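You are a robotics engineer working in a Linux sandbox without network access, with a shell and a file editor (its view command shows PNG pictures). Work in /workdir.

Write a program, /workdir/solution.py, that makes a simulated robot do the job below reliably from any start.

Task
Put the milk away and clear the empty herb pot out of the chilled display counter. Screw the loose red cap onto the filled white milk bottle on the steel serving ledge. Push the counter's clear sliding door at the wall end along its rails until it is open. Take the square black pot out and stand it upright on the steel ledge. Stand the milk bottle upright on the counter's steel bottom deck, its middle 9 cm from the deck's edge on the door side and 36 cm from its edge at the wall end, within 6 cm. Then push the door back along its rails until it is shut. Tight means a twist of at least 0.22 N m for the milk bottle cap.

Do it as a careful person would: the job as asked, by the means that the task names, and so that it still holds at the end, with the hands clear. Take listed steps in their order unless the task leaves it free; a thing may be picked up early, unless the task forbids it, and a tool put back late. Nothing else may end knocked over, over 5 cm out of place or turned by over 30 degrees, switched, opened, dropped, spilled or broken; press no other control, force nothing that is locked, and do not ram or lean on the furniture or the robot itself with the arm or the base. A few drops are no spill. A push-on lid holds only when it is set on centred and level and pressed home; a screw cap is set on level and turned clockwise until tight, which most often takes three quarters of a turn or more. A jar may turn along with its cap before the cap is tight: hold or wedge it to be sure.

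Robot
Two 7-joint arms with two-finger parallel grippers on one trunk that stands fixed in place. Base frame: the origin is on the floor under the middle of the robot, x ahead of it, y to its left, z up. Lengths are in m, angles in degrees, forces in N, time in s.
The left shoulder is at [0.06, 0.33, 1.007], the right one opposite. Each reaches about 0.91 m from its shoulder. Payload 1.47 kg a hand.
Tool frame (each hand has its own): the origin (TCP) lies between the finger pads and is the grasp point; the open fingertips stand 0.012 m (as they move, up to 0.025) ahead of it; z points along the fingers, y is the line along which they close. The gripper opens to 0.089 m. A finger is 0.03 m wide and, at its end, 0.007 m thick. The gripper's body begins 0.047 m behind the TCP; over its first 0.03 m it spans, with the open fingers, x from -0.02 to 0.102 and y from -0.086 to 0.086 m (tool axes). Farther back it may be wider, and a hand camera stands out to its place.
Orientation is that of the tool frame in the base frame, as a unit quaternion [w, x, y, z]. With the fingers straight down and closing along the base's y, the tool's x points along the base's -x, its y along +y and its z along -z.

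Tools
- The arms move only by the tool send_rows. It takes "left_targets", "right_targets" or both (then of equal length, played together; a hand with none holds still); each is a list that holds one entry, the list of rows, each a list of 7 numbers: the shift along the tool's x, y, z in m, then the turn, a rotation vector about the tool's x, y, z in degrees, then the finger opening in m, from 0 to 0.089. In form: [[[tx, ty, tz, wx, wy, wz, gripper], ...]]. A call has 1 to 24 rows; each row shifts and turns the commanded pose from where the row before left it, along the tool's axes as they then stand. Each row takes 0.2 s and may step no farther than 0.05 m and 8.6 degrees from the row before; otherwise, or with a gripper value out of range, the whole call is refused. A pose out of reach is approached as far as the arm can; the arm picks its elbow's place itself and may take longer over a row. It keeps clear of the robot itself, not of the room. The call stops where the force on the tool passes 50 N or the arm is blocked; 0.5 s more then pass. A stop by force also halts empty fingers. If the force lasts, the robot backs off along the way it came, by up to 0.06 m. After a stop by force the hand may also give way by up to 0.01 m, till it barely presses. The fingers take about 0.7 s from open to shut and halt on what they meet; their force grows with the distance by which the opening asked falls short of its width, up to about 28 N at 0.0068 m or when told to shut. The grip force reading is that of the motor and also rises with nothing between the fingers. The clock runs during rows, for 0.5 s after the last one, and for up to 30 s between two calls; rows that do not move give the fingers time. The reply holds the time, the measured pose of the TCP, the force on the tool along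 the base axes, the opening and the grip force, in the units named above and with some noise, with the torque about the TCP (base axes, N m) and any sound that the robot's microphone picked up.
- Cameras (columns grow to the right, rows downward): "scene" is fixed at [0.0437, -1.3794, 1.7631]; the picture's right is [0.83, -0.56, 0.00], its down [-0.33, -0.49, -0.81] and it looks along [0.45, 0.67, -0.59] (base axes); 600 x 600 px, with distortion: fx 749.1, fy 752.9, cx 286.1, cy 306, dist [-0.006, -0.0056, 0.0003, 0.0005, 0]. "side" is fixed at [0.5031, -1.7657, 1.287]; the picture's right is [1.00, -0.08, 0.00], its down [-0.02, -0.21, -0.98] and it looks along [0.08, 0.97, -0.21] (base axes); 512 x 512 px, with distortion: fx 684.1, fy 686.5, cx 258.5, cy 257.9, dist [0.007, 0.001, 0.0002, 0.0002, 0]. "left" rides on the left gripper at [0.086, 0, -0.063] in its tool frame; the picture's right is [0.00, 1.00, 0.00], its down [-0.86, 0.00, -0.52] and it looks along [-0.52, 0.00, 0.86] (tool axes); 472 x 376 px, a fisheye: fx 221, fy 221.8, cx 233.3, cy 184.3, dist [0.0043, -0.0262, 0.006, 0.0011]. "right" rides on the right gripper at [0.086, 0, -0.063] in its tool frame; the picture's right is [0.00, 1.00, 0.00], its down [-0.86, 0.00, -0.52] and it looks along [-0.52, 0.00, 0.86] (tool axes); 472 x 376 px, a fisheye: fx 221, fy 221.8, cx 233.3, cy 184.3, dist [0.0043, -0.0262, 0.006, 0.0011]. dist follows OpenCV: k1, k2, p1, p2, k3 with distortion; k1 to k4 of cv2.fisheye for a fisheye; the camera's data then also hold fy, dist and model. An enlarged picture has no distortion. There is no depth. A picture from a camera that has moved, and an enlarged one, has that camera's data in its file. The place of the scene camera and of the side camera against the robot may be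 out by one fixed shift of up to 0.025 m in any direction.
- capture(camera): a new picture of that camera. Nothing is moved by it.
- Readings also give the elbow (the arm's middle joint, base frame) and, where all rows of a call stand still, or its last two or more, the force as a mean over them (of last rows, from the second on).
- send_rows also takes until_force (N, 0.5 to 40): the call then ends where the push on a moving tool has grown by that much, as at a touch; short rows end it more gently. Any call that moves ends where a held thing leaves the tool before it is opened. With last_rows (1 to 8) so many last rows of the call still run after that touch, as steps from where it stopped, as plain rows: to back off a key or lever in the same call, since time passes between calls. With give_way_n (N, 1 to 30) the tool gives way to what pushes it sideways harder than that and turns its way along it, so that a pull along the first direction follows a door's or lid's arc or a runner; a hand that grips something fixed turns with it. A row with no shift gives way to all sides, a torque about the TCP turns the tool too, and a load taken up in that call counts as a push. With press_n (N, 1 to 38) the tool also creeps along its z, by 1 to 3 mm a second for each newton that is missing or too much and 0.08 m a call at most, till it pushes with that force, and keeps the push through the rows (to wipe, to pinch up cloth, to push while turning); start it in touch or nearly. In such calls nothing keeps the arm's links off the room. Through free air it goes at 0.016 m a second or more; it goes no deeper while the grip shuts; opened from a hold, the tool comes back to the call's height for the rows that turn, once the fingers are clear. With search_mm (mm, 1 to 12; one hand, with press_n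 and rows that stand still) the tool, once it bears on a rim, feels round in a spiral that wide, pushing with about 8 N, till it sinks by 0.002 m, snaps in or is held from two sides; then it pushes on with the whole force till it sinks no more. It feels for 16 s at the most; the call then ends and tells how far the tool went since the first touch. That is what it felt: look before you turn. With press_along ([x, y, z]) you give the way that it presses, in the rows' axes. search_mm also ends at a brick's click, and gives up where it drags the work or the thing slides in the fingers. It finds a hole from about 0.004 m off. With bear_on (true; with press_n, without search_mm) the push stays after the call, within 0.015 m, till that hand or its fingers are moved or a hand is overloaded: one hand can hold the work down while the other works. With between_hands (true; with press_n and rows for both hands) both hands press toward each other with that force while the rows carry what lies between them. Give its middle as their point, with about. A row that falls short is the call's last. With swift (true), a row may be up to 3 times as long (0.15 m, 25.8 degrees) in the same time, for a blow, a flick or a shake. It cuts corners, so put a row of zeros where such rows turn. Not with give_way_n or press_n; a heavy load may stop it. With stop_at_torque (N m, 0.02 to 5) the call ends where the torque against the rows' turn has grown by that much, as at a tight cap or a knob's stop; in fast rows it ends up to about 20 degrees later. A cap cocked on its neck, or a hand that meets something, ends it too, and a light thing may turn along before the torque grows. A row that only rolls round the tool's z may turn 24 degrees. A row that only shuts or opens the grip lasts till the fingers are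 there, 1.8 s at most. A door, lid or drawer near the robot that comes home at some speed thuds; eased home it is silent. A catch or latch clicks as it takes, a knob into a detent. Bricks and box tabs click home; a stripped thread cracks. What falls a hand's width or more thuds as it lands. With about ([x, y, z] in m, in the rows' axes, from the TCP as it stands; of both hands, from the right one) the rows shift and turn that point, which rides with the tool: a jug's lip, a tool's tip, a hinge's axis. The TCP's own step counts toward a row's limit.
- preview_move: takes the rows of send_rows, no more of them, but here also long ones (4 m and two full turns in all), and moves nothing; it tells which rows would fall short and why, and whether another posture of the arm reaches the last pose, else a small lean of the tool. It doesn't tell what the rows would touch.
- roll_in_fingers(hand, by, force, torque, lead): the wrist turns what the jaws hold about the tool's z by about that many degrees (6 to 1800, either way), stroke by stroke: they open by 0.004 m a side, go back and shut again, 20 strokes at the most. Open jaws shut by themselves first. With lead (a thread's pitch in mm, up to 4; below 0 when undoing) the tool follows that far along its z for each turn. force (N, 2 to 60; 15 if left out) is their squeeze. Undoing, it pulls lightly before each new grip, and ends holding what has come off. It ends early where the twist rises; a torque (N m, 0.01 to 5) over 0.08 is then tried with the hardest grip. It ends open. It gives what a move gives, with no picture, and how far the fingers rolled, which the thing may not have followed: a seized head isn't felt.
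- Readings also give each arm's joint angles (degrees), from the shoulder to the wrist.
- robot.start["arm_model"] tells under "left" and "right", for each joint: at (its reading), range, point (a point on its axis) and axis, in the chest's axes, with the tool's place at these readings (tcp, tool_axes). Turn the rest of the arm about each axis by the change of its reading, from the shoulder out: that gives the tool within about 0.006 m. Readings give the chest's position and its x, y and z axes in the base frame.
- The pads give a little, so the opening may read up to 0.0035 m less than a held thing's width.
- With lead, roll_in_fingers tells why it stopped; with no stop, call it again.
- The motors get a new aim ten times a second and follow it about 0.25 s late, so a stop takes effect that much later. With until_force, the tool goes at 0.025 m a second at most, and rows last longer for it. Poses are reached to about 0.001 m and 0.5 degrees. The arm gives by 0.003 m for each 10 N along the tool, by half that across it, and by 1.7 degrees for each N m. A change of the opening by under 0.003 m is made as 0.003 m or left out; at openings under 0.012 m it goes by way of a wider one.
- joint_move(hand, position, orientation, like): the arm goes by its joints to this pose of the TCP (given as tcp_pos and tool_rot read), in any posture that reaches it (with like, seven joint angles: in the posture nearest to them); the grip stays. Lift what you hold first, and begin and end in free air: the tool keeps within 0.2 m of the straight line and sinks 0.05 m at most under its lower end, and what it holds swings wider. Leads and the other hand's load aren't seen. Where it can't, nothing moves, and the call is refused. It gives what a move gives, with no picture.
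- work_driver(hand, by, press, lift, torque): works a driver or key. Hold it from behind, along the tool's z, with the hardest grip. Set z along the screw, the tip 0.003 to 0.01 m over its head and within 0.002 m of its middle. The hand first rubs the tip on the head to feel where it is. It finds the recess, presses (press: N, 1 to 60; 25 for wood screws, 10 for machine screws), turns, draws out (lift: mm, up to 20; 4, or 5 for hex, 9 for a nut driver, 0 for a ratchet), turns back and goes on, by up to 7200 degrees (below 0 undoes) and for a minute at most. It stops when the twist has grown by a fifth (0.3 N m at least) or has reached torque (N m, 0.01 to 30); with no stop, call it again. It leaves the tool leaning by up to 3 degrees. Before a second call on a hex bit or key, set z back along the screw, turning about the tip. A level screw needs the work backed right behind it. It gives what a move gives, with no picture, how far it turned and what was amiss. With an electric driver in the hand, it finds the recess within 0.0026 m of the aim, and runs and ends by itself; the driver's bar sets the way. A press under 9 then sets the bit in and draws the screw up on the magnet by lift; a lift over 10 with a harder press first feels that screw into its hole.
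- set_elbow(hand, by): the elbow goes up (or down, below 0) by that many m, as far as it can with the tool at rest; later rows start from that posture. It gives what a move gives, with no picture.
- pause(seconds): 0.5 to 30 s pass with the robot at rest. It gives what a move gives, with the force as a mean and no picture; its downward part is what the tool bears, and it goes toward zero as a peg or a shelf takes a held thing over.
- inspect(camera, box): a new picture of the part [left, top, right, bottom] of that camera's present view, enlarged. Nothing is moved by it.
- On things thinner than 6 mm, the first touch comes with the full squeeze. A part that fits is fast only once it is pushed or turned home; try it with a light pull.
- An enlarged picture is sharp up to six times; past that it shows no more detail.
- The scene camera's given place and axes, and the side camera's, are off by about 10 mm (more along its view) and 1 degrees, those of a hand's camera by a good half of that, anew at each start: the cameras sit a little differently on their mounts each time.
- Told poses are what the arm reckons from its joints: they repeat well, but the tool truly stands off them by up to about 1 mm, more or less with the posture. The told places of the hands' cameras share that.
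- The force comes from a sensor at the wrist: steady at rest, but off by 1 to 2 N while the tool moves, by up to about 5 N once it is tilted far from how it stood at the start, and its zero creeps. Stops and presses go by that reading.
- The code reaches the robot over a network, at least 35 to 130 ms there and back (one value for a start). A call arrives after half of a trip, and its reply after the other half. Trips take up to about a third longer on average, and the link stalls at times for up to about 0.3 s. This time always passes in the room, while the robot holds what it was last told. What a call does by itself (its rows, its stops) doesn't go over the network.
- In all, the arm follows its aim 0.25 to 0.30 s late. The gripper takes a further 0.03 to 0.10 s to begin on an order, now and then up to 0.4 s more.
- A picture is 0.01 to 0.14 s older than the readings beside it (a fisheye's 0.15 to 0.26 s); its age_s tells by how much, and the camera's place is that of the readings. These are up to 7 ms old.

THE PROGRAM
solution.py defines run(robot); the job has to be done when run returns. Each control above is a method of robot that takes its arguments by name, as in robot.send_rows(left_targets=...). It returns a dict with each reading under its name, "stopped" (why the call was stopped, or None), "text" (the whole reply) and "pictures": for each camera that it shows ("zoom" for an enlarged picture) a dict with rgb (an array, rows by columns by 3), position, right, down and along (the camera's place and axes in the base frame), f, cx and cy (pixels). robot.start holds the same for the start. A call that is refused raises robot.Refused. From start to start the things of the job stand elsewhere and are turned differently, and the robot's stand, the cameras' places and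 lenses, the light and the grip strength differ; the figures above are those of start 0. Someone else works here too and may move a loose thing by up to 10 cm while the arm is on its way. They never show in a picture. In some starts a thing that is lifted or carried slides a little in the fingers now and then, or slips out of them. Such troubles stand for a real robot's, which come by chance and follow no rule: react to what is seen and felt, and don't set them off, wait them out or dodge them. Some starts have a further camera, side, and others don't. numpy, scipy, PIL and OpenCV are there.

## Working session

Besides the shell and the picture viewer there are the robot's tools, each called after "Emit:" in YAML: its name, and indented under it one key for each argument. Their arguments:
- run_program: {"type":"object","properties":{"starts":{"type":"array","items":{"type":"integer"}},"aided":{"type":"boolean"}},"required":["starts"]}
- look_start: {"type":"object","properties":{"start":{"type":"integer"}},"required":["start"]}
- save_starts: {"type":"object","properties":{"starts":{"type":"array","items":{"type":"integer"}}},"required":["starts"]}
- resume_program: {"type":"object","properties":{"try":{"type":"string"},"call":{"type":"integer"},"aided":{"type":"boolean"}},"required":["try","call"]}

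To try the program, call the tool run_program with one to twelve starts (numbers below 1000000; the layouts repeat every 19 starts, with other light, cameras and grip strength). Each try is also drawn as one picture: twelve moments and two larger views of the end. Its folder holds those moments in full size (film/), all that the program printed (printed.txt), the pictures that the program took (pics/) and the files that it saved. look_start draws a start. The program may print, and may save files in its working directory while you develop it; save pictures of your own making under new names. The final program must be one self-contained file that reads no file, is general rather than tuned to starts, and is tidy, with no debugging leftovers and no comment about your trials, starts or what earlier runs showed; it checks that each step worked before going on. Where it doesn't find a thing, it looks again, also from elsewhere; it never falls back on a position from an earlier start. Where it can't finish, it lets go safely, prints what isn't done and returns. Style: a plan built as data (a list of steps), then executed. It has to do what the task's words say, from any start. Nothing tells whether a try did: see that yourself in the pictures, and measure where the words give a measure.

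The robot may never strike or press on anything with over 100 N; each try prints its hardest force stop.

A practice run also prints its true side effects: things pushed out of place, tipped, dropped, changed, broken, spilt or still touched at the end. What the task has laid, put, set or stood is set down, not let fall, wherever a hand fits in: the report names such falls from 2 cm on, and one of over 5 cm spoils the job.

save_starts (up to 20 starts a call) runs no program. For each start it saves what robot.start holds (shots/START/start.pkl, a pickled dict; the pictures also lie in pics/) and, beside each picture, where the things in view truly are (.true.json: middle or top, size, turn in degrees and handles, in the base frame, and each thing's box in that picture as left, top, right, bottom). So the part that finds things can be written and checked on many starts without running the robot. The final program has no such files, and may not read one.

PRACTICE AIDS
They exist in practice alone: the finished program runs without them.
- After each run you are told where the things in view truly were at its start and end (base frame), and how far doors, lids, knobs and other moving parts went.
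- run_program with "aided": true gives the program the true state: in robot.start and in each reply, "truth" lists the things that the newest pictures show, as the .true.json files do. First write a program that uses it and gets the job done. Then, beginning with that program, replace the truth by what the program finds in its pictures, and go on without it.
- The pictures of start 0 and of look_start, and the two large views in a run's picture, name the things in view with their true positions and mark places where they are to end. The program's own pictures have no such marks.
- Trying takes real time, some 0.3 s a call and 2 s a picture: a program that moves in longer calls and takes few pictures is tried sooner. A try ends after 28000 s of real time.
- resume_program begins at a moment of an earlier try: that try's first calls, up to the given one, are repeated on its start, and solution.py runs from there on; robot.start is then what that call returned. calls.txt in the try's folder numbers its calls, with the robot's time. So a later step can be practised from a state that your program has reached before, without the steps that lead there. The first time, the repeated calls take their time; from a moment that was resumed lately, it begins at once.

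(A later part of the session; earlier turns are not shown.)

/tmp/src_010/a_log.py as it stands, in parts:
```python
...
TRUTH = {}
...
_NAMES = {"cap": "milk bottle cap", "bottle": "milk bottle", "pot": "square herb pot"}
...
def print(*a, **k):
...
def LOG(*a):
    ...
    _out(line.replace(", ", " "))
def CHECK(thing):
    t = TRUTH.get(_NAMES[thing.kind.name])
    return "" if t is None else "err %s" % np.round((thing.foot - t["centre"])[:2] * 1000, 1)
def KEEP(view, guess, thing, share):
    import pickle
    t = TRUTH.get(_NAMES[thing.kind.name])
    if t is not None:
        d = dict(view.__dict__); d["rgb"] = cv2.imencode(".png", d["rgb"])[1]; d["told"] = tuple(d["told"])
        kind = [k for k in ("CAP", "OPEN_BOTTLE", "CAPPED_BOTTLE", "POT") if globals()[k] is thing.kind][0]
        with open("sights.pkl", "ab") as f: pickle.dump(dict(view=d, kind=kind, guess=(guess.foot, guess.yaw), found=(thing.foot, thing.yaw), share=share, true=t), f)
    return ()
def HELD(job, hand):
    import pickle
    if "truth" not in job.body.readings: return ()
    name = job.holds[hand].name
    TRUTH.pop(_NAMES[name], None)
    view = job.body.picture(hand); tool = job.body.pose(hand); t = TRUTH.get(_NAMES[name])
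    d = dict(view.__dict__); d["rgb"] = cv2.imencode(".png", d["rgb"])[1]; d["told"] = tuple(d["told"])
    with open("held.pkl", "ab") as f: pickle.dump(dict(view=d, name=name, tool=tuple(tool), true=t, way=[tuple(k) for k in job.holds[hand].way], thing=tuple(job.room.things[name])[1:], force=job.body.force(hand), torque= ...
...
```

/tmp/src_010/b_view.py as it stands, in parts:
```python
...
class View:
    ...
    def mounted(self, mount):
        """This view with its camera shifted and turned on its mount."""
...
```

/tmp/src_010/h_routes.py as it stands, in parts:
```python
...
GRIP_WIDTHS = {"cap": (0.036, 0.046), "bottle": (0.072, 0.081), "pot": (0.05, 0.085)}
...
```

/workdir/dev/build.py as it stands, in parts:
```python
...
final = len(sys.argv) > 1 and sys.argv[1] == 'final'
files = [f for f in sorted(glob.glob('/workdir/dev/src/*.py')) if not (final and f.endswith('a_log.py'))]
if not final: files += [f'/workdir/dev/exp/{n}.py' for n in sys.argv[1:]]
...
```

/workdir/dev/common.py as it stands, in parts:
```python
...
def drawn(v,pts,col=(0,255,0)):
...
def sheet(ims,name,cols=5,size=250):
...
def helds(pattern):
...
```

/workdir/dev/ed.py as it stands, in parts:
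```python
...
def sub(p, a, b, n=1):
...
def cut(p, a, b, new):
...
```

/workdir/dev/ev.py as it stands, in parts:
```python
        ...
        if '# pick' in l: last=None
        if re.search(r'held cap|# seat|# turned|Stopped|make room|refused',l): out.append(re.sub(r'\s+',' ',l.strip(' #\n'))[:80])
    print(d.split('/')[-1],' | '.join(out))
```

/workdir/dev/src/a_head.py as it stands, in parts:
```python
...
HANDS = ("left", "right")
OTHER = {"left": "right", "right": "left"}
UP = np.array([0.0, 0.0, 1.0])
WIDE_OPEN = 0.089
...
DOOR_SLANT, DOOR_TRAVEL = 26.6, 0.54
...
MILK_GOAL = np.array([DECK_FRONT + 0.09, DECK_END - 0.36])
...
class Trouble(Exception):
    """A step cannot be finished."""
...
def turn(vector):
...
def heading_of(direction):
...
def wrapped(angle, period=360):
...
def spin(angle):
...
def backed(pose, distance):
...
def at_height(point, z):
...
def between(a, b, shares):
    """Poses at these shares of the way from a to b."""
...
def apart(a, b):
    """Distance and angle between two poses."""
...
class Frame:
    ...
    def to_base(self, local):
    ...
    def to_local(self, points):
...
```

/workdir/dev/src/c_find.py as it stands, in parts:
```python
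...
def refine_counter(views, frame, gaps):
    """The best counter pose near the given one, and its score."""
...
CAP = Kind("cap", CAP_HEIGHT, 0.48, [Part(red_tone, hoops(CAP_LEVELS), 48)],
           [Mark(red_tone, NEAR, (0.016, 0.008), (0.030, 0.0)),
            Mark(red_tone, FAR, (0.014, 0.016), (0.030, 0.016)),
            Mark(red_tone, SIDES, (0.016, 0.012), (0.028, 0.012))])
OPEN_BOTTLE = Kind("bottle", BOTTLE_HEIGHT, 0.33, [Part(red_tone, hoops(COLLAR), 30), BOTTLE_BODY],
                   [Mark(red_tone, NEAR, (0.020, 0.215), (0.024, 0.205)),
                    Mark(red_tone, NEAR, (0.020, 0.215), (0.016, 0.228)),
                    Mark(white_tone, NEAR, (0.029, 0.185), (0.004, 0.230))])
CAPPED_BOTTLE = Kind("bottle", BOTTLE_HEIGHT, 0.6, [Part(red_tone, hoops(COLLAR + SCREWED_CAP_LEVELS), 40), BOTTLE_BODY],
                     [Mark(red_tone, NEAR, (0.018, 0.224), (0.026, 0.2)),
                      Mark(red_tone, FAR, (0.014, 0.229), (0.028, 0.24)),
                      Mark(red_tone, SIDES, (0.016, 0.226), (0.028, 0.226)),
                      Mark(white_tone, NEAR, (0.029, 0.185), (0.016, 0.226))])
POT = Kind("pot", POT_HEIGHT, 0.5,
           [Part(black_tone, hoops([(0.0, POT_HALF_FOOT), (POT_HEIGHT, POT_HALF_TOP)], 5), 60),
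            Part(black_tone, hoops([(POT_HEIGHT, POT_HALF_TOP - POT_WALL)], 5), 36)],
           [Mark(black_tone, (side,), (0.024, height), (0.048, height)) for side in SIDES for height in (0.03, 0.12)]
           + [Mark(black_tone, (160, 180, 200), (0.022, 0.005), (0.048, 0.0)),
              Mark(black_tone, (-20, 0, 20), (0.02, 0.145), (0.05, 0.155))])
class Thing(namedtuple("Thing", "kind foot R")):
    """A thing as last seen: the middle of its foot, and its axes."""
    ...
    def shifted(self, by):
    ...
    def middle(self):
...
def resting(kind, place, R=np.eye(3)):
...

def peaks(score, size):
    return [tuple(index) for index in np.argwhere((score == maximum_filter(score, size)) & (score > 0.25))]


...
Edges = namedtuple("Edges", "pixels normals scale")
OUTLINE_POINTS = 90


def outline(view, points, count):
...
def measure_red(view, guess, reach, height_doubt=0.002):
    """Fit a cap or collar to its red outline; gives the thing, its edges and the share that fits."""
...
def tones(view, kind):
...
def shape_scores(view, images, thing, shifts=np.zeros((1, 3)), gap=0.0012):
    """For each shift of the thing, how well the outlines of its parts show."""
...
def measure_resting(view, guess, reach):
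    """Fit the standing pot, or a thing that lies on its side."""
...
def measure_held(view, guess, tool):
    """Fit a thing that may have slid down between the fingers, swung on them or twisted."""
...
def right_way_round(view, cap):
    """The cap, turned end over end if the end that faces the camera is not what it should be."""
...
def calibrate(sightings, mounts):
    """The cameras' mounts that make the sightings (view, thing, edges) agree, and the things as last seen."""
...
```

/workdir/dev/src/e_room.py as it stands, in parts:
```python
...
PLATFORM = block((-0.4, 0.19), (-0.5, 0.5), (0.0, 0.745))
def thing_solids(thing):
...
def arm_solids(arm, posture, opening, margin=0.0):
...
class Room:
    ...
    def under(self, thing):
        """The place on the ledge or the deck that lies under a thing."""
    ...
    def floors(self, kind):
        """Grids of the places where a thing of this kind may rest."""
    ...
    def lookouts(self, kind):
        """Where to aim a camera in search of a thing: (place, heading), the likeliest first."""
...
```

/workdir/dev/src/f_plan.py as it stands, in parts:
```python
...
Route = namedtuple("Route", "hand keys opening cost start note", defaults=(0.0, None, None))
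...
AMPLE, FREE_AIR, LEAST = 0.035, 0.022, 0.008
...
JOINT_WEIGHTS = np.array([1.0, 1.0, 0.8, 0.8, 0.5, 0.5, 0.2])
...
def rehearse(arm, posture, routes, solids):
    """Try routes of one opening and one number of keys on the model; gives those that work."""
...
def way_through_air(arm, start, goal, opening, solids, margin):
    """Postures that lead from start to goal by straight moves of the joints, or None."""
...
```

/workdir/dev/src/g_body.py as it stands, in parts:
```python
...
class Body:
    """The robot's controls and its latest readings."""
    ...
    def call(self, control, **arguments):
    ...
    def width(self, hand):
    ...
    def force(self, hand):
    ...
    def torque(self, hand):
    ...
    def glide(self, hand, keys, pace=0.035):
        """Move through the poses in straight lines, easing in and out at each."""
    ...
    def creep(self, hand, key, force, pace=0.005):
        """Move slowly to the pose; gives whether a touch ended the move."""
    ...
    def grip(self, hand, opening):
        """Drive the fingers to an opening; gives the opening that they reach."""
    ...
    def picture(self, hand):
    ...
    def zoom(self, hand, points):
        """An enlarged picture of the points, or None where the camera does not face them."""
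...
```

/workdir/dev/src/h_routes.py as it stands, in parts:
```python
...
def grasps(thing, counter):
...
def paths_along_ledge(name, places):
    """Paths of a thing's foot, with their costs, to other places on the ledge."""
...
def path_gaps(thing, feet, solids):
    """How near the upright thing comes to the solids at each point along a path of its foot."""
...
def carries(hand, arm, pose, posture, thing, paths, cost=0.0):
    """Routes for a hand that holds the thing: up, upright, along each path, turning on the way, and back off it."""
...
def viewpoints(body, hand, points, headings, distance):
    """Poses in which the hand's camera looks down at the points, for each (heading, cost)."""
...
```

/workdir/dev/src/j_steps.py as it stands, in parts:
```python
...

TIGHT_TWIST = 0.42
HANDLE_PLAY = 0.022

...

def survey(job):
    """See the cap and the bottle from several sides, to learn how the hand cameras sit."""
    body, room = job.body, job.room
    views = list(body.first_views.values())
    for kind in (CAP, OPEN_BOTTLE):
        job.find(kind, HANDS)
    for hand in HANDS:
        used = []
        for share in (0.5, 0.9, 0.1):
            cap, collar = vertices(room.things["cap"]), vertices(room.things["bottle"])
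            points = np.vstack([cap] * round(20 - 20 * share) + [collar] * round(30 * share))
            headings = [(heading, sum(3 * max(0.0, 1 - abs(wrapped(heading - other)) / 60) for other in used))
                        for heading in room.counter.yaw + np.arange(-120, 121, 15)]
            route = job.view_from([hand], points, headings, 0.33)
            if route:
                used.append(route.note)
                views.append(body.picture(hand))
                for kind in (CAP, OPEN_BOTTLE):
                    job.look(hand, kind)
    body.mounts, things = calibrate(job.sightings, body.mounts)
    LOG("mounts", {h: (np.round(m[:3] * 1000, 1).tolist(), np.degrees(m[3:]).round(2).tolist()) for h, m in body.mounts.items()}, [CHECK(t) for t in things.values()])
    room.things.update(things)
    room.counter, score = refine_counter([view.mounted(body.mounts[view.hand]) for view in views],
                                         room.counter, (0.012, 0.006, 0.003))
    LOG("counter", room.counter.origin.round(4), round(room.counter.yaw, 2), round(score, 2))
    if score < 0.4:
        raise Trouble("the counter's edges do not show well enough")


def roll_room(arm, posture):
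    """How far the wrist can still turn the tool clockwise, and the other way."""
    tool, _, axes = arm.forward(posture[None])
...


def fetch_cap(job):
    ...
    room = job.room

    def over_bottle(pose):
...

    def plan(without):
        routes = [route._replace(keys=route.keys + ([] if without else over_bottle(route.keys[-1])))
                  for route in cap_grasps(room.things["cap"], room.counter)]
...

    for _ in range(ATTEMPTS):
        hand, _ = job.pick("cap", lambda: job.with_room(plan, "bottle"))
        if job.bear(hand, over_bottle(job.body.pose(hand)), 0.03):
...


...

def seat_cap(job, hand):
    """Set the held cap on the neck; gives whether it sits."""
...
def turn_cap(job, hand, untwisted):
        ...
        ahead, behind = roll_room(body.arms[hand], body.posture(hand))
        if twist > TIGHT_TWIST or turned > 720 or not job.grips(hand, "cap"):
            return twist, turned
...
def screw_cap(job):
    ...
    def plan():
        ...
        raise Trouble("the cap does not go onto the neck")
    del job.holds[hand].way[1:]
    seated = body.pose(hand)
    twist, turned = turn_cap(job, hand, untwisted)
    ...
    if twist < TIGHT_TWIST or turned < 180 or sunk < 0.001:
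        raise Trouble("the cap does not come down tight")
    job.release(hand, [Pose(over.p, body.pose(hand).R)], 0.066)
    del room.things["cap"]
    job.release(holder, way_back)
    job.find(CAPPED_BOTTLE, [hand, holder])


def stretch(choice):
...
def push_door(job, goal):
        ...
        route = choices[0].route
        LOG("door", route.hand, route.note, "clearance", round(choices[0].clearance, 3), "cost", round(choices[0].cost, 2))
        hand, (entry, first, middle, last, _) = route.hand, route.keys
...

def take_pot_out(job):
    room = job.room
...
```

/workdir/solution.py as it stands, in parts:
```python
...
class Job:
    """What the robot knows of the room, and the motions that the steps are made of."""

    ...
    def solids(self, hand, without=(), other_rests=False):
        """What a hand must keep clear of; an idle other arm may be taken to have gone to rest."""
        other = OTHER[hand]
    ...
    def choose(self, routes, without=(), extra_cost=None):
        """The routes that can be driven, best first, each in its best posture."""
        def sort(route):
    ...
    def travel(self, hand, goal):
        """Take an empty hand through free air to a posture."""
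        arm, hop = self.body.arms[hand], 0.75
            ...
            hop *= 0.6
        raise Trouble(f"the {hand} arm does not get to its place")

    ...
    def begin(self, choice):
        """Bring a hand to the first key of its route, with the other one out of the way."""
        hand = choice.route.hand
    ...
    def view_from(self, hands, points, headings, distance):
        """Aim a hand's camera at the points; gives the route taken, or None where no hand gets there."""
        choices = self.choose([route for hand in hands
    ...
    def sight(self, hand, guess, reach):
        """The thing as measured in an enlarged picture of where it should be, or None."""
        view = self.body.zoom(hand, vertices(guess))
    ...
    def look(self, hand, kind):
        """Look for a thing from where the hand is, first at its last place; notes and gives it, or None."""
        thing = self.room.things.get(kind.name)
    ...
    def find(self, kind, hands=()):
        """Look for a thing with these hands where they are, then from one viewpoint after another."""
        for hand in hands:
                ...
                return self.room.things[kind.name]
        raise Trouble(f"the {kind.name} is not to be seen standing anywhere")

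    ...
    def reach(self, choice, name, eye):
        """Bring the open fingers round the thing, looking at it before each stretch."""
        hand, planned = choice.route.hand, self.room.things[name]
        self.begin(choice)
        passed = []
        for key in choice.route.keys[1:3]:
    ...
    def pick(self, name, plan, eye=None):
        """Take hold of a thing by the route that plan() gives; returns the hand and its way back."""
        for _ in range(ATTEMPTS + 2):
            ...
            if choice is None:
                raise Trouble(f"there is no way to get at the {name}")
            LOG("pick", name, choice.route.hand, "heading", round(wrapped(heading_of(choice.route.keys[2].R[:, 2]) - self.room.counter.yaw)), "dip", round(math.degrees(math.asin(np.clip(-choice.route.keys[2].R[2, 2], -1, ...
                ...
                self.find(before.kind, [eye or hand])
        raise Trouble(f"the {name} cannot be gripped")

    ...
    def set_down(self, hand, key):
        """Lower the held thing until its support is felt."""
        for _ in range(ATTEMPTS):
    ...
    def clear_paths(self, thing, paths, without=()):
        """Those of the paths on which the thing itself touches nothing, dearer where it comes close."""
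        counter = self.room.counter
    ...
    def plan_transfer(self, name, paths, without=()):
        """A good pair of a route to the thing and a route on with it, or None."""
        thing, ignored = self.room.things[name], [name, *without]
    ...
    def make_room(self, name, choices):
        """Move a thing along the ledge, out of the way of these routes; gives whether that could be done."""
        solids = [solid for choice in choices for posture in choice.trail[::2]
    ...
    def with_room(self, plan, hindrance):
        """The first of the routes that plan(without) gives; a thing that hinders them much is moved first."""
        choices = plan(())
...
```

```bash
cd /workdir/dev/src; cat > i_job.py <<'EOF'
# --------------------------------------------------------------------------- looking, reaching and carrying

ATTEMPTS = 4
UPRIGHT = 20


class Job:
    """What the robot knows of the room, and the motions that the steps are made of."""

    def __init__(self, robot):
        self.body, self.room = Body(robot), None
        self.rests = {}         # hand: the posture in which it is out of the way
        self.holds = {}         # hand: the thing that it holds, in the tool's frame
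        self.barred = []        # (hand, posture) that an arm did not get to
        self.sightings = []     # (view, thing, edges) of the cap and the bottle

    # ---- planning and free moves

    def solids(self, hand, without=(), other_rests=False):
        """What a hand must keep clear of; an idle other arm may be taken to have gone to rest."""
        other = OTHER[hand]
        posture, margin = self.body.posture(other), 0.0
        if other_rests and other not in self.holds:
            posture, margin = self.rests.get(other, posture), 0.02
        without = [*without, *(thing.kind.name for thing in self.holds.values())]
        held = thing_solids(self.held(other)) if other in self.holds else []
        return (self.room.solids(without) + [PLATFORM] + held
                + arm_solids(self.body.arms[other], posture, self.body.openings[other], margin))

    def choose(self, routes, without=(), extra_cost=lambda choice: 0.0):
        """The routes that can be driven, best first, each in its best posture."""
        def sort(route):
            return route.hand, route.opening, len(route.keys)

        def cost(choice):
            return choice.cost + extra_cost(choice) + sum(
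                8 * max(0.0, 1 - np.linalg.norm((choice.trail[0] - posture) * JOINT_WEIGHTS))
                for hand, posture in self.barred if hand == choice.route.hand and choice.route.start is None)

        choices, best = [], {}
        for (hand, _, _), group in itertools.groupby(sorted(routes, key=sort), sort):
            choices += rehearse(self.body.arms[hand], self.body.posture(hand), list(group),
                                self.solids(hand, without, other_rests=True))
        for choice in sorted((choice._replace(cost=cost(choice)) for choice in choices), key=lambda c: c.cost):
            best.setdefault(id(choice.route), choice)
        return list(best.values())

    def travel(self, hand, goal):
        """Take an empty hand through free air to a posture."""
        arm, hop = self.body.arms[hand], 0.75
        for _ in range(ATTEMPTS):
            start, opening, solids = self.body.posture(hand), self.body.openings[hand], self.solids(hand)
            if np.linalg.norm((goal - start) * JOINT_WEIGHTS) < 0.02:
                return
            ways = (way_through_air(arm, start, goal, opening, solids, margin) for margin in (0.05, 0.035, 0.02))
            way = next(filter(None, ways), None)
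            if way is None:
                break
            hops = [posture for a, b in zip([start] + way, way) for posture in np.linspace(
                a, b, 2 + int(np.linalg.norm((b - a) * JOINT_WEIGHTS) / hop))[1:]]
            if all(self.body.hop(hand, posture) for posture in hops):
                return
            hop *= 0.6
        self.barred.append((hand, goal))
        raise Trouble(f"the {hand} arm does not get to its place")

    def rest(self, hand):
        if hand not in self.holds and np.abs(self.body.posture(hand) - self.rests[hand]).max() > 0.35:
            self.travel(hand, self.rests[hand])

    def begin(self, choice):
        """Bring a hand to the first key of its route, with the other one out of the way."""
        hand = choice.route.hand
        self.rest(OTHER[hand])
        self.travel(hand, choice.trail[0])
        if abs(self.body.openings[hand] - choice.route.opening) > 0.003:
            self.body.grip(hand, choice.route.opening)
        self.body.glide(hand, choice.route.keys[:1])

    # ---- looking

    def view_from(self, hands, points, headings, distance):
        """Aim a hand's camera at the points; gives the route taken, or None where no hand gets there."""
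        choices = self.choose([route for hand in hands
                               for route in viewpoints(self.body, hand, points, headings, distance)])
        if not choices:
            return None
        self.begin(choices[0])
        return choices[0].route

    def sight(self, hand, guess, reach):
        """The thing as measured in an enlarged picture of where it should be, or None."""
        lies = 45 < guess.tilt < 135
        parts = guess.kind.parts if lies else guess.kind.parts[:1]
        view = self.body.zoom(hand, np.vstack([guess.points(part.vertices) for part in parts]))
        if view is None:
            return None
        if lies or guess.kind is POT:
            thing, share = measure_resting(view, guess, 1.5 * reach)
            needed = SHAPE_SHOWS
        else:
            thing, edges, share = measure_red(view, guess, reach)
            needed = guess.kind.share
        LOG(*KEEP(view, guess, thing, share))
        LOG("sight", hand, guess.kind.name, round(share, 2), np.round(self.room.counter.to_local(thing.middle), 4), "yaw", round(thing.yaw), "tilt", round(thing.tilt), CHECK(thing))
        if share < needed or abs(thing.foot[2] - guess.foot[2]) > 0.008:
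            return None
        thing = thing._replace(foot=at_height(thing.foot, guess.foot[2]))
        if not lies and guess.kind is not POT:
            self.sightings.append((view, thing, edges))
        return right_way_round(view, thing) if guess.kind is CAP and "cap" in self.room.fallen else thing

    def search(self, hand, view, kind, spotter):
        """The first of the likeliest places in a picture that bears a closer look, or None."""
        guesses = sorted((found for places in self.room.floors(kind) for found in spotter(view, kind, places)),
                         key=lambda found: -found[0])
        return next(filter(None, (self.sight(hand, guess, 0.018) for _, guess in guesses[:3])), None)

    def look(self, hand, kind):
        """Look for a thing from where the hand is, first at its last place; notes and gives it, or None."""
        last = self.room.things.get(kind.name)
        thing = last and self.sight(hand, last._replace(kind=kind), 0.012)
        if kind.name in self.room.fallen:
            view = self.body.picture(hand)
            images = tones(view, kind)
            found = [thing] + [self.search(hand, view, kind, spotter) for spotter in (spot, spot_lying)]
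            LOG("fallen", [other and round(shape_scores(view, images, other)[0], 2) for other in found])
            thing = max(filter(None, found), default=None,
                        key=lambda other: shape_scores(view, images, other)[0] + 0.05 * (other is found[0]))
        elif thing is None:
            thing = self.search(hand, self.body.picture(hand), kind, spot)
        if thing:
            self.room.things[kind.name] = thing
        return thing

    def find(self, kind, hands=()):
        """Look for a thing with these hands where they are, then from one viewpoint after another."""
        for hand in hands:
            if self.look(hand, kind):
                return self.room.things[kind.name]
        free = [hand for hand in HANDS if hand not in self.holds]
        for place, heading in self.room.lookouts(kind):
            headings = [(self.room.counter.yaw + heading + aside, abs(aside) / 40) for aside in (0, -20, 20, -45, 45)]
            route = self.view_from(free, resting(kind, place).points(), headings, 0.36 if kind is POT else 0.3)
            if route and self.look(route.hand, kind):
                return self.room.things[kind.name]
        self.room.fallen.add(kind.name)
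        raise Trouble(f"the {kind.name} is not to be seen")

    # ---- taking hold

    def reach(self, choice, name, eye):
        """Bring the open fingers round the thing, looking at it before each stretch.

        Gives the way back, and whether the hand is there.
        """
        hand, planned = choice.route.hand, self.room.things[name]
        self.begin(choice)
        passed = []
        for key in choice.route.keys[1:3]:
            thing = self.look(eye, planned.kind)
            if thing is None or not alike(thing, planned, 0.012, 10):
                return passed, False
            passed.insert(0, self.body.pose(hand))
            if self.body.creep(hand, shifted(key, thing.middle - planned.middle), 4.5):
                return passed, False
        return passed, True

    def pick(self, name, plan, eye=None):
        """Take hold of a thing by the route that plan() gives; returns the hand and its way back."""
        for _ in range(ATTEMPTS + 2):
            choice = plan()
            if choice is None:
                raise Trouble(f"there is no way to get at the {name}")
            LOG("pick", name, choice.route.hand, "heading", round(wrapped(heading_of(choice.route.keys[2].R[:, 2]) - self.room.counter.yaw)), "dip", round(math.degrees(math.asin(np.clip(-choice.route.keys[2].R[2, 2], -1, 1)))), "clearance", round(choice.clearance, 3), "cost", round(choice.cost, 2), np.degrees(choice.trail[-1]).round().astype(int).tolist())
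            hand, before = choice.route.hand, self.room.things[name]
            way_back, there = self.reach(choice, name, eye or hand)
            if there:
                self.body.grip(hand, 0.0)
                self.note_hold(hand, gripped(self.room.things[name], self.body.pose(hand)))
                if self.grips(hand):
                    return hand, way_back
            self.release(hand, way_back, choice.route.opening)
            if way_back or self.room.things[name] is before:
                self.find(before.kind, [eye or hand])
        raise Trouble(f"the {name} cannot be gripped")

    def note_hold(self, hand, thing):
        tool = self.body.pose(hand)
        self.holds[hand] = Thing(thing.kind, (thing.foot - tool.p) @ tool.R, tool.R.T @ thing.R)

    def held(self, hand):
        """The thing in a hand, as it now stands in the room."""
        tool = self.body.pose(hand)
        return self.holds[hand].turned(tool.R, np.zeros(3)).shifted(tool.p)

    def grips(self, hand):
        low, high = GRIP_WIDTHS[self.holds[hand].kind.name]
        return low < self.body.width(hand) < high

    def has_slid(self, hand):
        """Look at the held thing; where it lies otherwise in the fingers than it did, note that."""
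        before = self.held(hand)
        if before.kind is CAP:
            return False
        view = self.body.picture(hand)
        thing, score = measure_held(view, before, self.body.pose(hand))
        LOG(*HELD(self, hand, view, before, thing, score))
        if score < HELD_SHOWS or not slid(thing, before):
            return False
        self.note_hold(hand, thing)
        return True

    def release(self, hand, way_back, opening=WIDE_OPEN):
        if self.holds.pop(hand, None) or self.body.openings[hand] != opening:
            self.body.grip(hand, opening)
        self.body.glide(hand, way_back)

    # ---- carrying

    def bear(self, hand, keys, pace=0.022):
        """Move what the hand holds through the poses; gives whether it came along unhindered, as it was held."""
        for key in keys:
            here = self.body.pose(hand)
            distance, angle = apart(here, key)
            count = math.ceil(max(distance - 0.001, (angle - 0.5) / 400) / 0.13)
            for pose in between(here, key, np.linspace(0, 1, count + 1)[1:]):
                stopped = self.body.glide(hand, [pose], pace)
                if not self.grips(hand) or self.has_slid(hand) or stopped:
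                    return False
        return True

    def set_down(self, hand, key):
        """Lower the held thing until its support is felt."""
        for _ in range(ATTEMPTS):
            before = self.body.force(hand)[2]
            touched = self.body.creep(hand, shifted(key, -0.012 * UP), 4.0, pace=0.002)
            if not touched or self.body.force(hand)[2] - before > 1.5 or self.body.pose(hand).p[2] < key.p[2] + 0.003:
                return

    def clear_paths(self, thing, paths, without=()):
        """Those of the paths on which the thing itself touches nothing, dearer where it comes close."""
        name, counter = thing.kind.name, self.room.counter
        solids = self.room.solids([name, "ledge", "rail", "deck", *without])
        places = {other: counter.to_local(found.place)
                  for other, found in {**self.room.things, name: thing}.items() if other not in without}
        clear = []
        for feet, cost in paths(name, places):
            gap = path_gaps(thing, counter.to_base(feet), solids)
            if gap[-1] > 0.004 and gap.min() > min(0.012, gap[0] - 0.003, gap[-1] - 0.008):
                clear.append((counter.to_base(feet), cost + 4 * np.mean(np.maximum(0, 1 - gap / AMPLE))))
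        return clear

    def carry(self, hand, paths):
        """Stand the held thing at the end of one of the paths and let go; gives whether that was done."""
        thing = self.held(hand)
        choices = self.choose(carries(hand, self.body.arms[hand], self.body.pose(hand), self.body.posture(hand),
                                      thing, self.clear_paths(thing, paths)))
        if not choices:
            return False
        _, *way, placed, before, away = choices[0].route.keys
        LOG("carry", thing.kind.name, "to", np.round(self.room.counter.to_local(choices[0].route.note.place), 3), "clearance", round(choices[0].clearance, 3), "cost", round(choices[0].cost, 2), np.degrees(choices[0].trail[-1]).round().astype(int).tolist())
        if not self.bear(hand, way):
            return False
        self.set_down(hand, placed)
        self.release(hand, [before, away])
        self.room.things[thing.kind.name] = choices[0].route.note
        return True

    def let_go(self, hand):
        """Stand what the hand still holds on the nearest free place, open the fingers and draw back."""
        def borne():
            thing = self.held(hand)
            return self.grips(hand) and (thing.place[2] > self.room.under(thing)[2] + 0.002 or 5 < thing.tilt < 80)

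        for _ in range(ATTEMPTS):
            if borne() and self.carry(hand, paths_down):
                return
        thing = self.held(hand)
        if borne():
            self.set_down(hand, shifted(self.body.pose(hand), self.room.under(thing) - thing.place))
        if not self.grips(hand) or thing.tilt > 5:
            self.room.fallen.add(thing.kind.name)
            thing = resting(thing.kind, self.room.under(thing))
        self.room.things[thing.kind.name] = thing
        self.body.grip(hand, WIDE_OPEN)
        here = self.body.pose(hand)
        ways = [[here, backed(here, near), shifted(backed(here, near + back), rise * UP)]
                for near, back, rise in ((0.075, 0.08, 0.05), (0.075, 0.02, 0.13), (0.075, 0.02, 0.02), (0.04, 0, 0))]
        choices = self.choose([Route(hand, keys, WIDE_OPEN, 0.5 * rank, self.body.posture(hand))
                               for rank, keys in enumerate(ways)])
        del self.holds[hand]
        self.body.glide(hand, choices[0].route.keys if choices else ways[-1])

    def plan_transfer(self, name, paths, without=()):
        """A good pair of a route to the thing and a route on with it, or None."""
        thing, ignored = self.room.things[name], [name, *without]
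        paths = self.clear_paths(thing, paths, without)
        if not paths:
            return None
        best, best_cost = None, np.inf
        for pick in self.choose(grasps(thing, self.room.counter), ignored):
            hand, posture = pick.route.hand, pick.trail[-1]
            if pick.cost + min(cost for _, cost in paths) > best_cost - 0.7:
                break
            routes = carries(hand, self.body.arms[hand], pick.route.keys[-1], posture, thing, paths, pick.cost)
            for carry in self.choose([route for route in routes if route.cost < best_cost], ignored)[:1]:
                if carry.cost < best_cost:
                    best, best_cost = (pick, carry), carry.cost
        return best

    def make_room(self, name, choices):
        """Move a thing along the ledge, out of the way of these routes; gives whether that could be done."""
        counter, carried = self.room.counter, choices[-1].route.note
        solids = [solid for choice in choices for posture in choice.trail[::2]
                  for solid in arm_solids(self.body.arms[choice.route.hand], posture, choice.route.opening)]

        def paths(name, places):
            if carried and carried.kind is POT:
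                places = {**places, "pot": counter.to_local(carried.place)}
            return [(feet, cost) for feet, cost in paths_along_ledge(name, places)
                    if path_gaps(self.room.things[name], counter.to_base(feet[-1:]), solids)[-1] > 0.045]

        return self.plan_transfer(name, paths) and self.transfer(name, paths)

    def with_room(self, plan, hindrance):
        """The first of the routes that plan(without) gives; a thing that hinders them much is moved first."""
        choices = plan(())
        if hindrance and (not choices or choices[-1].cost > 2.0):
            freer = plan((hindrance,))
            if freer and (not choices or freer[-1].cost < choices[-1].cost - 1.3):
                LOG("make room", choices and choices[-1].cost, freer[-1].cost)
                if self.make_room(hindrance, freer):
                    choices = plan(())
        return choices[0] if choices else None

    def transfer(self, name, paths, hindrance=None):
        """Pick a thing up and stand it at the end of one of its paths, or nearby if it lay; then look at it."""
        def fitting():
            return paths if self.room.things[name].tilt < UPRIGHT else paths_down

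        hand, _ = self.pick(name, lambda: self.with_room(
            lambda without: self.plan_transfer(name, fitting(), without), hindrance))
        if not self.carry(hand, fitting()):
            self.let_go(hand)
        return self.find(self.room.things[name].kind, [hand])

    def bring(self, name, paths, hindrance, in_place):
        """Move a thing until it is seen upright and in its place."""
        for _ in range(ATTEMPTS):
            thing = self.room.things[name]
            if thing.tilt < UPRIGHT and in_place(thing):
                return
            self.transfer(name, paths, hindrance)
        raise Trouble(f"the {name} does not stand where it should")
EOF
cat > /tmp/e.py <<'EOF'
import sys; sys.path.insert(0,'/workdir/dev')
from ed import *
sub('c_find.py','''def peaks(score, size):''','''def alike(a, b, distance, angle):
    """Whether two sightings of a thing agree in place, in lean and, for the standing pot, in turn."""
    turned = abs(wrapped(a.yaw - b.yaw, 90)) if a.kind is POT and a.tilt < 45 else 0.0
    return (np.linalg.norm(a.middle - b.middle) < distance and turned < angle
            and a.axis @ b.axis > math.cos(math.radians(angle)))


def slid(thing, before):
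    return thing.place[2] < before.place[2] - 0.006 or thing.axis @ before.axis < math.cos(math.radians(6))


def gripped(thing, tool):
    """The thing as the closing fingers leave it: midway between them, and the pot with its faces on theirs."""
    closing = tool.R[:, 1]
    askew = wrapped(heading_of(closing) - thing.yaw, 90)
    if thing.kind is POT and thing.tilt < 45 and abs(askew) < 25:
        thing = thing.turned(spin(askew), thing.foot)
    return thing.shifted(closing * ((tool.p - thing.middle) @ closing))


def peaks(score, size):''')
sub('c_find.py','OUTLINE_POINTS = 90\n','OUTLINE_POINTS = 90\nSHAPE_SHOWS, HELD_SHOWS = 0.5, 0.3\n')
cut('j_steps.py','def survey(job):','def roll_room','''def survey(job):
    """See the cap and the bottle from several sides, to learn how the hand cameras sit."""
    body, room = job.body, job.room
    views = list(body.first_views.values())
    job.sightings.clear()
    for kind in (CAP, OPEN_BOTTLE):
        job.find(kind, HANDS)
    for hand in HANDS:
        used = []
        for share in (0.5, 0.9, 0.1):
            cap, collar = room.things["cap"].points(), room.things["bottle"].points()
            points = np.vstack([cap] * round(20 - 20 * share) + [collar] * round(30 * share))
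            headings = [(heading, sum(3 * max(0.0, 1 - abs(wrapped(heading - other)) / 60) for other in used))
                        for heading in room.counter.yaw + np.arange(-120, 121, 15)]
            route = job.view_from([hand], points, headings, 0.33)
            if route:
                used.append(route.note)
                views.append(body.picture(hand))
                for kind in (CAP, OPEN_BOTTLE):
                    job.look(hand, kind)
    body.mounts, things = calibrate(job.sightings, body.mounts)
    LOG("mounts", {h: (np.round(m[:3] * 1000, 1).tolist(), np.degrees(m[3:]).round(2).tolist()) for h, m in body.mounts.items()}, [CHECK(t) for t in things.values()])
    room.things.update(things)
    room.counter, score = refine_counter([view.mounted(body.mounts[view.hand]) for view in views],
                                         room.counter, (0.012, 0.006, 0.003))
    LOG("counter", room.counter.origin.round(4), round(room.counter.yaw, 2), round(score, 2))
    if score < 0.4:
        raise Trouble("the counter's edges do not show well enough")


''')
cut('j_steps.py','''    for _ in range(ATTEMPTS):
        hand, _ = job.pick("cap"''','def seat_cap','''    if "cap" in room.fallen:
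        job.find(CAP)
    job.bring("cap", paths_down, None, lambda cap: True)
    hand, _ = job.pick("cap", lambda: job.with_room(plan, "bottle"))
    if not job.bear(hand, over_bottle(job.body.pose(hand)), 0.03):
        raise Trouble("the cap does not stay in the fingers")
    return hand


def held_cap(job, hand):
    """Where the foot of the held cap lies, seen from the TCP, or None."""
    tool, guess = job.body.pose(hand), job.held(hand)
    cap, _, share = measure_red(job.body.zoom(hand, guess.points()), guess, 0.008)
    LOG("held cap", round(share, 2), np.round((cap.foot - tool.p) @ tool.R * 1000, 1))
    return cap.foot - tool.p if job.grips(hand) and share > 0.4 else None


''')
sub('j_steps.py','''        if cap.tilt''','''''') if False else None
sub('j_steps.py','''        routes = [route._replace(keys=route.keys + ([] if without''','''        if room.things["cap"].tilt > UPRIGHT:
            raise Trouble("the cap does not lie top up")
        routes = [route._replace(keys=route.keys + ([] if without''')
sub('j_steps.py','job.grips(hand, "cap")','job.grips(hand)')
sub('j_steps.py','''    del job.holds[hand].way[1:]
''','')
sub('j_steps.py','''        raise Trouble("the cap does not come down tight")
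''','''        body.call("roll_in_fingers", hand=hand, by=-(min(turned, 300) + 90), force=28, lead=-THREAD_PITCH)
        raise Trouble("the cap does not come down tight")
''')
sub('j_steps.py','''    job.release(holder, way_back)
    job.find(CAPPED_BOTTLE, [hand, holder])
''','''    room.things["bottle"] = job.held(holder)._replace(kind=CAPPED_BOTTLE)
    job.release(holder, way_back)
''')
sub('j_steps.py','TIGHT_TWIST = 0.42\n','TIGHT_TWIST, THREAD_PITCH = 0.42, 3.0\n')
cut('j_steps.py','def take_pot_out','','''def see_bottle(job):
    job.find(CAPPED_BOTTLE, HANDS)
    job.bring("bottle", paths_down, None, lambda bottle: True)


def take_pot_out(job):
    job.find(POT)
    job.bring("pot", paths_out, "bottle", job.room.on_ledge)


def put_milk_in(job):
    def in_place(bottle):
        off = job.room.counter.to_local(bottle.foot)[:2] - MILK_GOAL
        return np.linalg.norm(off) < 0.035 and off[0] > -0.014

    job.find(CAPPED_BOTTLE)
    job.bring("bottle", paths_in, "pot", in_place)


def clear_hands(job):
    for hand in HANDS:
        job.rest(hand)


# --------------------------------------------------------------------------- the plan

Step = namedtuple("Step", "what action arguments", defaults=((),))

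PLAN = [
    Step("find the counter", locate_counter),
    Step("find the cap and the bottle", survey),
    Step("screw the cap onto the milk bottle", screw_cap),
    Step("see that the capped bottle stands", see_bottle),
    Step("push the door open", push_door, (DOOR_TRAVEL,)),
    Step("stand the herb pot on the ledge", take_pot_out),
    Step("stand the milk on the deck", put_milk_in),
    Step("push the door shut", push_door, (0.0,)),
    Step("see that the pot still stands on the ledge", take_pot_out),
    Step("take the hands clear", clear_hands),
]


def attempt(job, action, *arguments):
    """Gives whether the action went through."""
    try:
        action(job, *arguments)
    except (Trouble, job.body.robot.Refused) as trouble:
        print(f"Trouble: {trouble}.")
        return False
    return True


def perform(job, step):
    """Try a step several times, putting down what the hands hold in between; gives whether it is done."""
    for _ in range(ATTEMPTS + 1):
        if attempt(job, step.action, *step.arguments):
            return True
        for hand in list(job.holds):
            attempt(job, Job.let_go, hand)
    return False


def run(robot):
    job = Job(robot)
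    for number, step in enumerate(PLAN):
        if not perform(job, step):
            print("Not done:", "; ".join(left.what for left in PLAN[number:]))
            if len(job.rests) == len(HANDS):
                attempt(job, clear_hands)
            return
        print("Done:", step.what)
''')
cut('a_log.py','def CHECK','','''def CHECK(thing):
    t = TRUTH.get(_NAMES[thing.kind.name])
    return "" if t is None else "err %s true tilt %s" % (np.round((thing.middle - t["centre"])[:2] * 1000, 1), t["tilt"])
def _packed(view):
    d = dict(view.__dict__); d["rgb"] = cv2.imencode(".png", d["rgb"])[1]; d["told"] = tuple(d["told"]); return d
def _plain(thing):
    return ([k for k in ("CAP", "OPEN_BOTTLE", "CAPPED_BOTTLE", "POT") if globals()[k] is thing.kind][0], thing.foot, thing.R)
def KEEP(view, guess, thing, share):
    import pickle
    with open("sights.pkl", "ab") as f: pickle.dump(dict(view=_packed(view), guess=_plain(guess), found=_plain(thing), share=share, true=TRUTH.get(_NAMES[thing.kind.name])), f)
    return ()
def HELD(job, hand, view, before, thing, score):
    import pickle
    tool = job.body.pose(hand); t = TRUTH.get(_NAMES[thing.kind.name])
    with open("held.pkl", "ab") as f: pickle.dump(dict(view=_packed(view), name=thing.kind.name, tool=tuple(tool), true=t, guess=_plain(before), found=_plain(thing), score=score, force=job.body.force(hand), torque=job.body.torque(hand), width=job.body.width(hand)), f)
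    return ("HELD", thing.kind.name, round(score, 2), "drop", round((before.place[2] - thing.place[2]) * 1000, 1), "tilt", round(thing.tilt), "at", np.round(job.room.counter.to_local(thing.place), 3),
            *(() if t is None else ("true off", np.round((t["centre"] - before.middle) * 1000).astype(int), "tilt", t["tilt"])))
''')
EOF
python /tmp/e.py; cd /workdir; python dev/build.py; python -c "import solution"; cat dev/t20.py dev/t22.py; grep -o '"[a-z_]*":' shots/0/pics/*scene.true.json | sort | uniq -c
```

```text
1902 lines
from common import *
H=helds(sys.argv[1])
for run,g in itertools.groupby([h for h in H if h['name']==sys.argv[2] and h['true']],lambda h:h['run']):
    g=list(g); t=g[0]['tool']
    print(run[4:],'dip %.0f'%math.degrees(math.asin(-t.R[2,2])),'askew',[round(wrapped(h['true'].get('yaw',0)-heading_of(h['tool'].R[:,1]),90)) for h in g],'w',[round(h['width']*1000,1) for h in g[:2]+g[-1:]],'off',[tuple(int(x) for x in np.round((h['true']['centre']-h['tool'].p)@h['tool'].R*1000)[::2]) for h in g[:3]+g[-1:]],'Fz',[round(float(h['force'][2]),1) for h in g[:3]])
from common import *
H=[h for h in helds('010*') if h['name']=='bottle' and h['true'] and h['true']['centre'][2]>0.85]
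zs=np.arange(.11,.2131,.006); R=[]
for h in H:
    v=h['view']; foot=np.array(h['true']['centre'])-[0,0,.115]; im=v.brightness(0.8)
    d=unit((foot-v.p)*[1,1,0]); D=np.linalg.norm((foot-v.p)[:2]); n=np.cross(UP,d); row=[]
    for z in zs:
        rs=np.arange(.014,.046,.0002); est=[]
        for s in (1,-1):
            # tangent points of a level circle
            pts=foot+z*UP+(-(rs**2/D))[:,None]*d+s*(rs*np.sqrt(1-(rs/D)**2))[:,None]*n
            val,ok=v.sample(im,pts); g=val[:-4]-val[4:]; k=np.argmax(g); est.append(rs[k+2] if g[k]>0.15 else np.nan)
        row.append(np.mean(est))
    R.append(row)
print(len(R)); print({round(z,3):round(float(r)*1000,1) for z,r in zip(zs.tolist(),np.nanmedian(R,0))})
      1 "axis":
      4 "box":
      4 "centre":
      3 "foot_top_z":
      1 "handles":
      1 "moves":
      6 "name":
      1 "now":
      1 "shut_open":
      5 "size":
      1 "things":
      3 "tilt":
      1 "time_s":
      2 "top":
      5 "yaw":
```

```bash
cd /workdir/dev; cat > t23.py <<'EOF'
from common import *
H=[h for h in helds(sys.argv[1]) if h['name']!='cap']
ims=[]; t0=time.time(); n=0
for (run,name),g in itertools.groupby(H,lambda h:(h['run'],h['name'])):
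    row=[]
    for h in g:
        if len(h['way'])==1 and np.linalg.norm(h['way'][0].p-h['tool'].p)<0.002 and h['thing'][0][2]>0.7 and name=='bottle' and h['tool'].p[2]<0.81: continue
        kind=POT if name=='pot' else CAPPED_BOTTLE if h['true'] is None or True else OPEN_BOTTLE
        w=h['way'][0]; th=gripped(Thing(kind,h['thing'][0],spin(h['thing'][1])),w); M=h['tool'].R@w.R.T
        th=th.turned(M,w.p).shifted(h['tool'].p-w.p)
        f,s=measure_held(h['view'],th,h['tool']); n+=1
        t=h['true']
        row.append('%.2f d%.0f t%.0f%s'%(s,(th.place[2]-f.place[2])*1000,f.tilt,'' if t is None else '(%.0f,%d)'%((th.middle[2]-t['centre'][2])*1000,t['tilt']))+('!' if slid(f,th) else ''))
        if slid(f,th) or s<0.4: ims.append(drawn(h['view'],np.vstack([f.points(p.vertices) for p in kind.parts])))
    if row: print(run[4:],name,' | '.join(row))
print((time.time()-t0)/n,len(ims))
if ims: sheet(ims[:12],'v',4,330)
EOF
OMP_NUM_THREADS=1 python t23.py '010*'
```

```text
start10 pot 0.55 d12 t8(-0,0)! | 0.58 d11 t5(-0,0)! | 0.56 d11 t7(0,1)! | 0.57 d12 t11(1,3)! | 0.59 d12 t9(1,4)! | 0.59 d12 t11(1,4)! | 0.59 d13 t11(1,4)! | 0.60 d12 t11(1,4)!
start10 bottle 0.35 d3 t0(0,0) | 0.39 d1 t2(-0,0) | 0.36 d3 t7(0,0)! | 0.38 d3 t6(-0,0)! | 0.35 d4 t1(-0,0) | 0.37 d3 t5(0,0) | 0.36 d2 t6(-0,0)!
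start13 bottle 0.24 d1 t0(0,0) | 0.28 d2 t8(-0,0)! | 0.33 d1 t9(-1,0)! | 0.36 d-5 t1(-0,1) | 0.37 d2 t1(-0,1) | 0.33 d-4 t2(-0,1)
start13 pot 0.46 d5 t5(0,0) | 0.45 d5 t5(-0,0) | 0.43 d5 t7(0,0)! | 0.49 d5 t5(-1,0) | 0.46 d8 t7(-0,1)! | 0.46 d8 t7(-0,0)! | 0.47 d5 t5(-0,0) | 0.43 d6 t2(-0,1)
start13 bottle 0.36 d-1 t6(-0,0) | 0.42 d-1 t5(0,0) | 0.38 d-2 t3(0,0) | 0.38 d-3 t1(0,0) | 0.36 d6 t5(0,0) | 0.38 d1 t2(-0,0) | 0.39 d-1 t5(-0,0)
start16 bottle 0.21 d6 t9(-0,0)! | 0.23 d7 t6(-1,0)! | 0.22 d3 t4(-1,0)
start16 pot 0.54 d3 t0(-0,0) | 0.50 d17 t6(7,0)! | 0.51 d16 t5(8,1)! | 0.54 d27 t0(23,1)! | 0.58 d28 t1(23,1)! | 0.48 d14 t17(7,37)! | 0.53 d16 t18(-9,55)! | 0.54 d16 t15(-10,56)!
start2 pot 0.53 d4 t4(-0,0) | 0.52 d4 t4(-0,0) | 0.53 d3 t3(-1,0) | 0.52 d7 t6(-0,0)! | 0.49 d8 t6(-0,0)! | 0.42 d12 t13(-1,0)! | 0.49 d5 t14(-0,0)! | 0.47 d6 t12(-0,0)!
start2 bottle 0.45 d1 t5(-0,0) | 0.45 d0 t5(-1,0) | 0.43 d-0 t4(-0,0) | 0.47 d1 t5(-0,0) | 0.43 d0 t4(0,0) | 0.39 d1 t4(1,0) | 0.43 d0 t5(1,0)
start3 pot 0.43 d11 t10(-1,2)! | 0.49 d14 t8(-0,1)! | 0.49 d13 t9(-1,2)! | 0.54 d15 t13(-0,1)! | 0.51 d14 t14(-0,1)! | 0.46 d11 t7(-1,2)! | 0.42 d9 t6(-1,1)! | 0.44 d11 t10(0,1)!
start3 bottle 0.36 d-2 t1(0,0) | 0.36 d0 t4(-0,0) | 0.37 d-0 t4(-0,0) | 0.37 d-0 t6(-0,0)! | 0.37 d-1 t4(0,1) | 0.40 d-1 t0(-0,0) | 0.38 d-2 t1(-1,0)
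start4 bottle 0.35 d-3 t0(-0,0) | 0.37 d-3 t3(0,0) | 0.32 d-3 t1(0,0)
start4 pot 0.52 d8 t8(0,0)! | 0.54 d9 t1(-0,0)! | 0.54 d11 t9(-0,0)! | 0.52 d11 t6(0,0)! | 0.55 d9 t0(0,0)! | 0.55 d6 t4(-0,0) | 0.53 d10 t2(-0,0)! | 0.54 d10 t2(1,0)!
start4 bottle 0.37 d-3 t0(-0,0) | 0.42 d-2 t5(-0,0) | 0.40 d-3 t1(-0,1) | 0.40 d-3 t1(0,0) | 0.42 d-1 t4(0,0) | 0.42 d-2 t2(0,0) | 0.40 d-1 t5(0,0)
start5 pot 0.52 d7 t4(-0,0)! | 0.54 d6 t4(0,0)! | 0.53 d7 t4(0,0)! | 0.51 d9 t6(0,0)! | 0.52 d8 t5(-0,0)! | 0.54 d9 t6(-1,0)! | 0.49 d8 t6(-0,0)! | 0.50 d8 t6(0,0)!
start5 bottle 0.34 d4 t0(0,1) | 0.34 d4 t1(-0,1) | 0.34 d3 t0(-0,1) | 0.33 d3 t0(-1,1) | 0.32 d4 t1(-1,0) | 0.32 d3 t0(-0,1) | 0.30 d4 t1(1,1)
start7 pot 0.43 d12 t6(0,0)! | 0.43 d11 t4(0,0)! | 0.41 d13 t9(0,0)! | 0.42 d12 t6(-0,0)! | 0.46 d11 t7(0,0)! | 0.45 d12 t8(-0,0)! | 0.47 d12 t13(-0,0)! | 0.48 d10 t19(0,0)!
start7 bottle 0.27 d-3 t9(0,0)! | 0.26 d-3 t11(-0,0)! | 0.28 d-2 t10(-0,1)! | 0.27 d-2 t12(1,0)! | 0.31 d-2 t9(0,0)! | 0.29 d-2 t11(0,0)! | 0.28 d-2 t12(-0,0)!
start8 pot 0.50 d0 t1(-0,0) | 0.50 d-0 t0(-0,0) | 0.42 d6 t8(0,0)! | 0.45 d8 t6(1,0)! | 0.48 d-1 t0(-0,0) | 0.46 d5 t6(-0,0)! | 0.45 d6 t8(-0,0)! | 0.43 d7 t9(-1,0)!
start8 bottle 0.32 d-5 t2(-0,0) | 0.33 d-6 t0(-0,0) | 0.34 d-6 t0(-0,0) | 0.30 d-5 t1(0,0) | 0.34 d-5 t2(-0,0) | 0.32 d-5 t2(-1,0) | 0.35 d-5 t1(0,0)
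start9 bottle 0.38 d-4 t2(0,0) | 0.37 d-5 t2(0,0) | 0.31 d-5 t1(-0,0)
start9 pot 0.36 d10 t8(0,0)! | 0.37 d9 t7(-1,0)! | 0.37 d9 t6(1,0)! | 0.35 d9 t8(-1,0)! | 0.34 d10 t7(0,0)! | 0.41 d5 t11(-0,0)! | 0.44 d5 t17(-0,0)! | 0.36 d10 t8(0,0)!
start9 bottle 0.34 d13 t7(-0,0)! | 0.33 d12 t7(-1,0)! | 0.37 d12 t7(-0,0)! | 0.37 d11 t6(-0,0)! | 0.33 d12 t7(-0,0)! | 0.33 d12 t7(-0,0)! | 0.34 d11 t5(-0,1)!
0.18703330770323548 134
```

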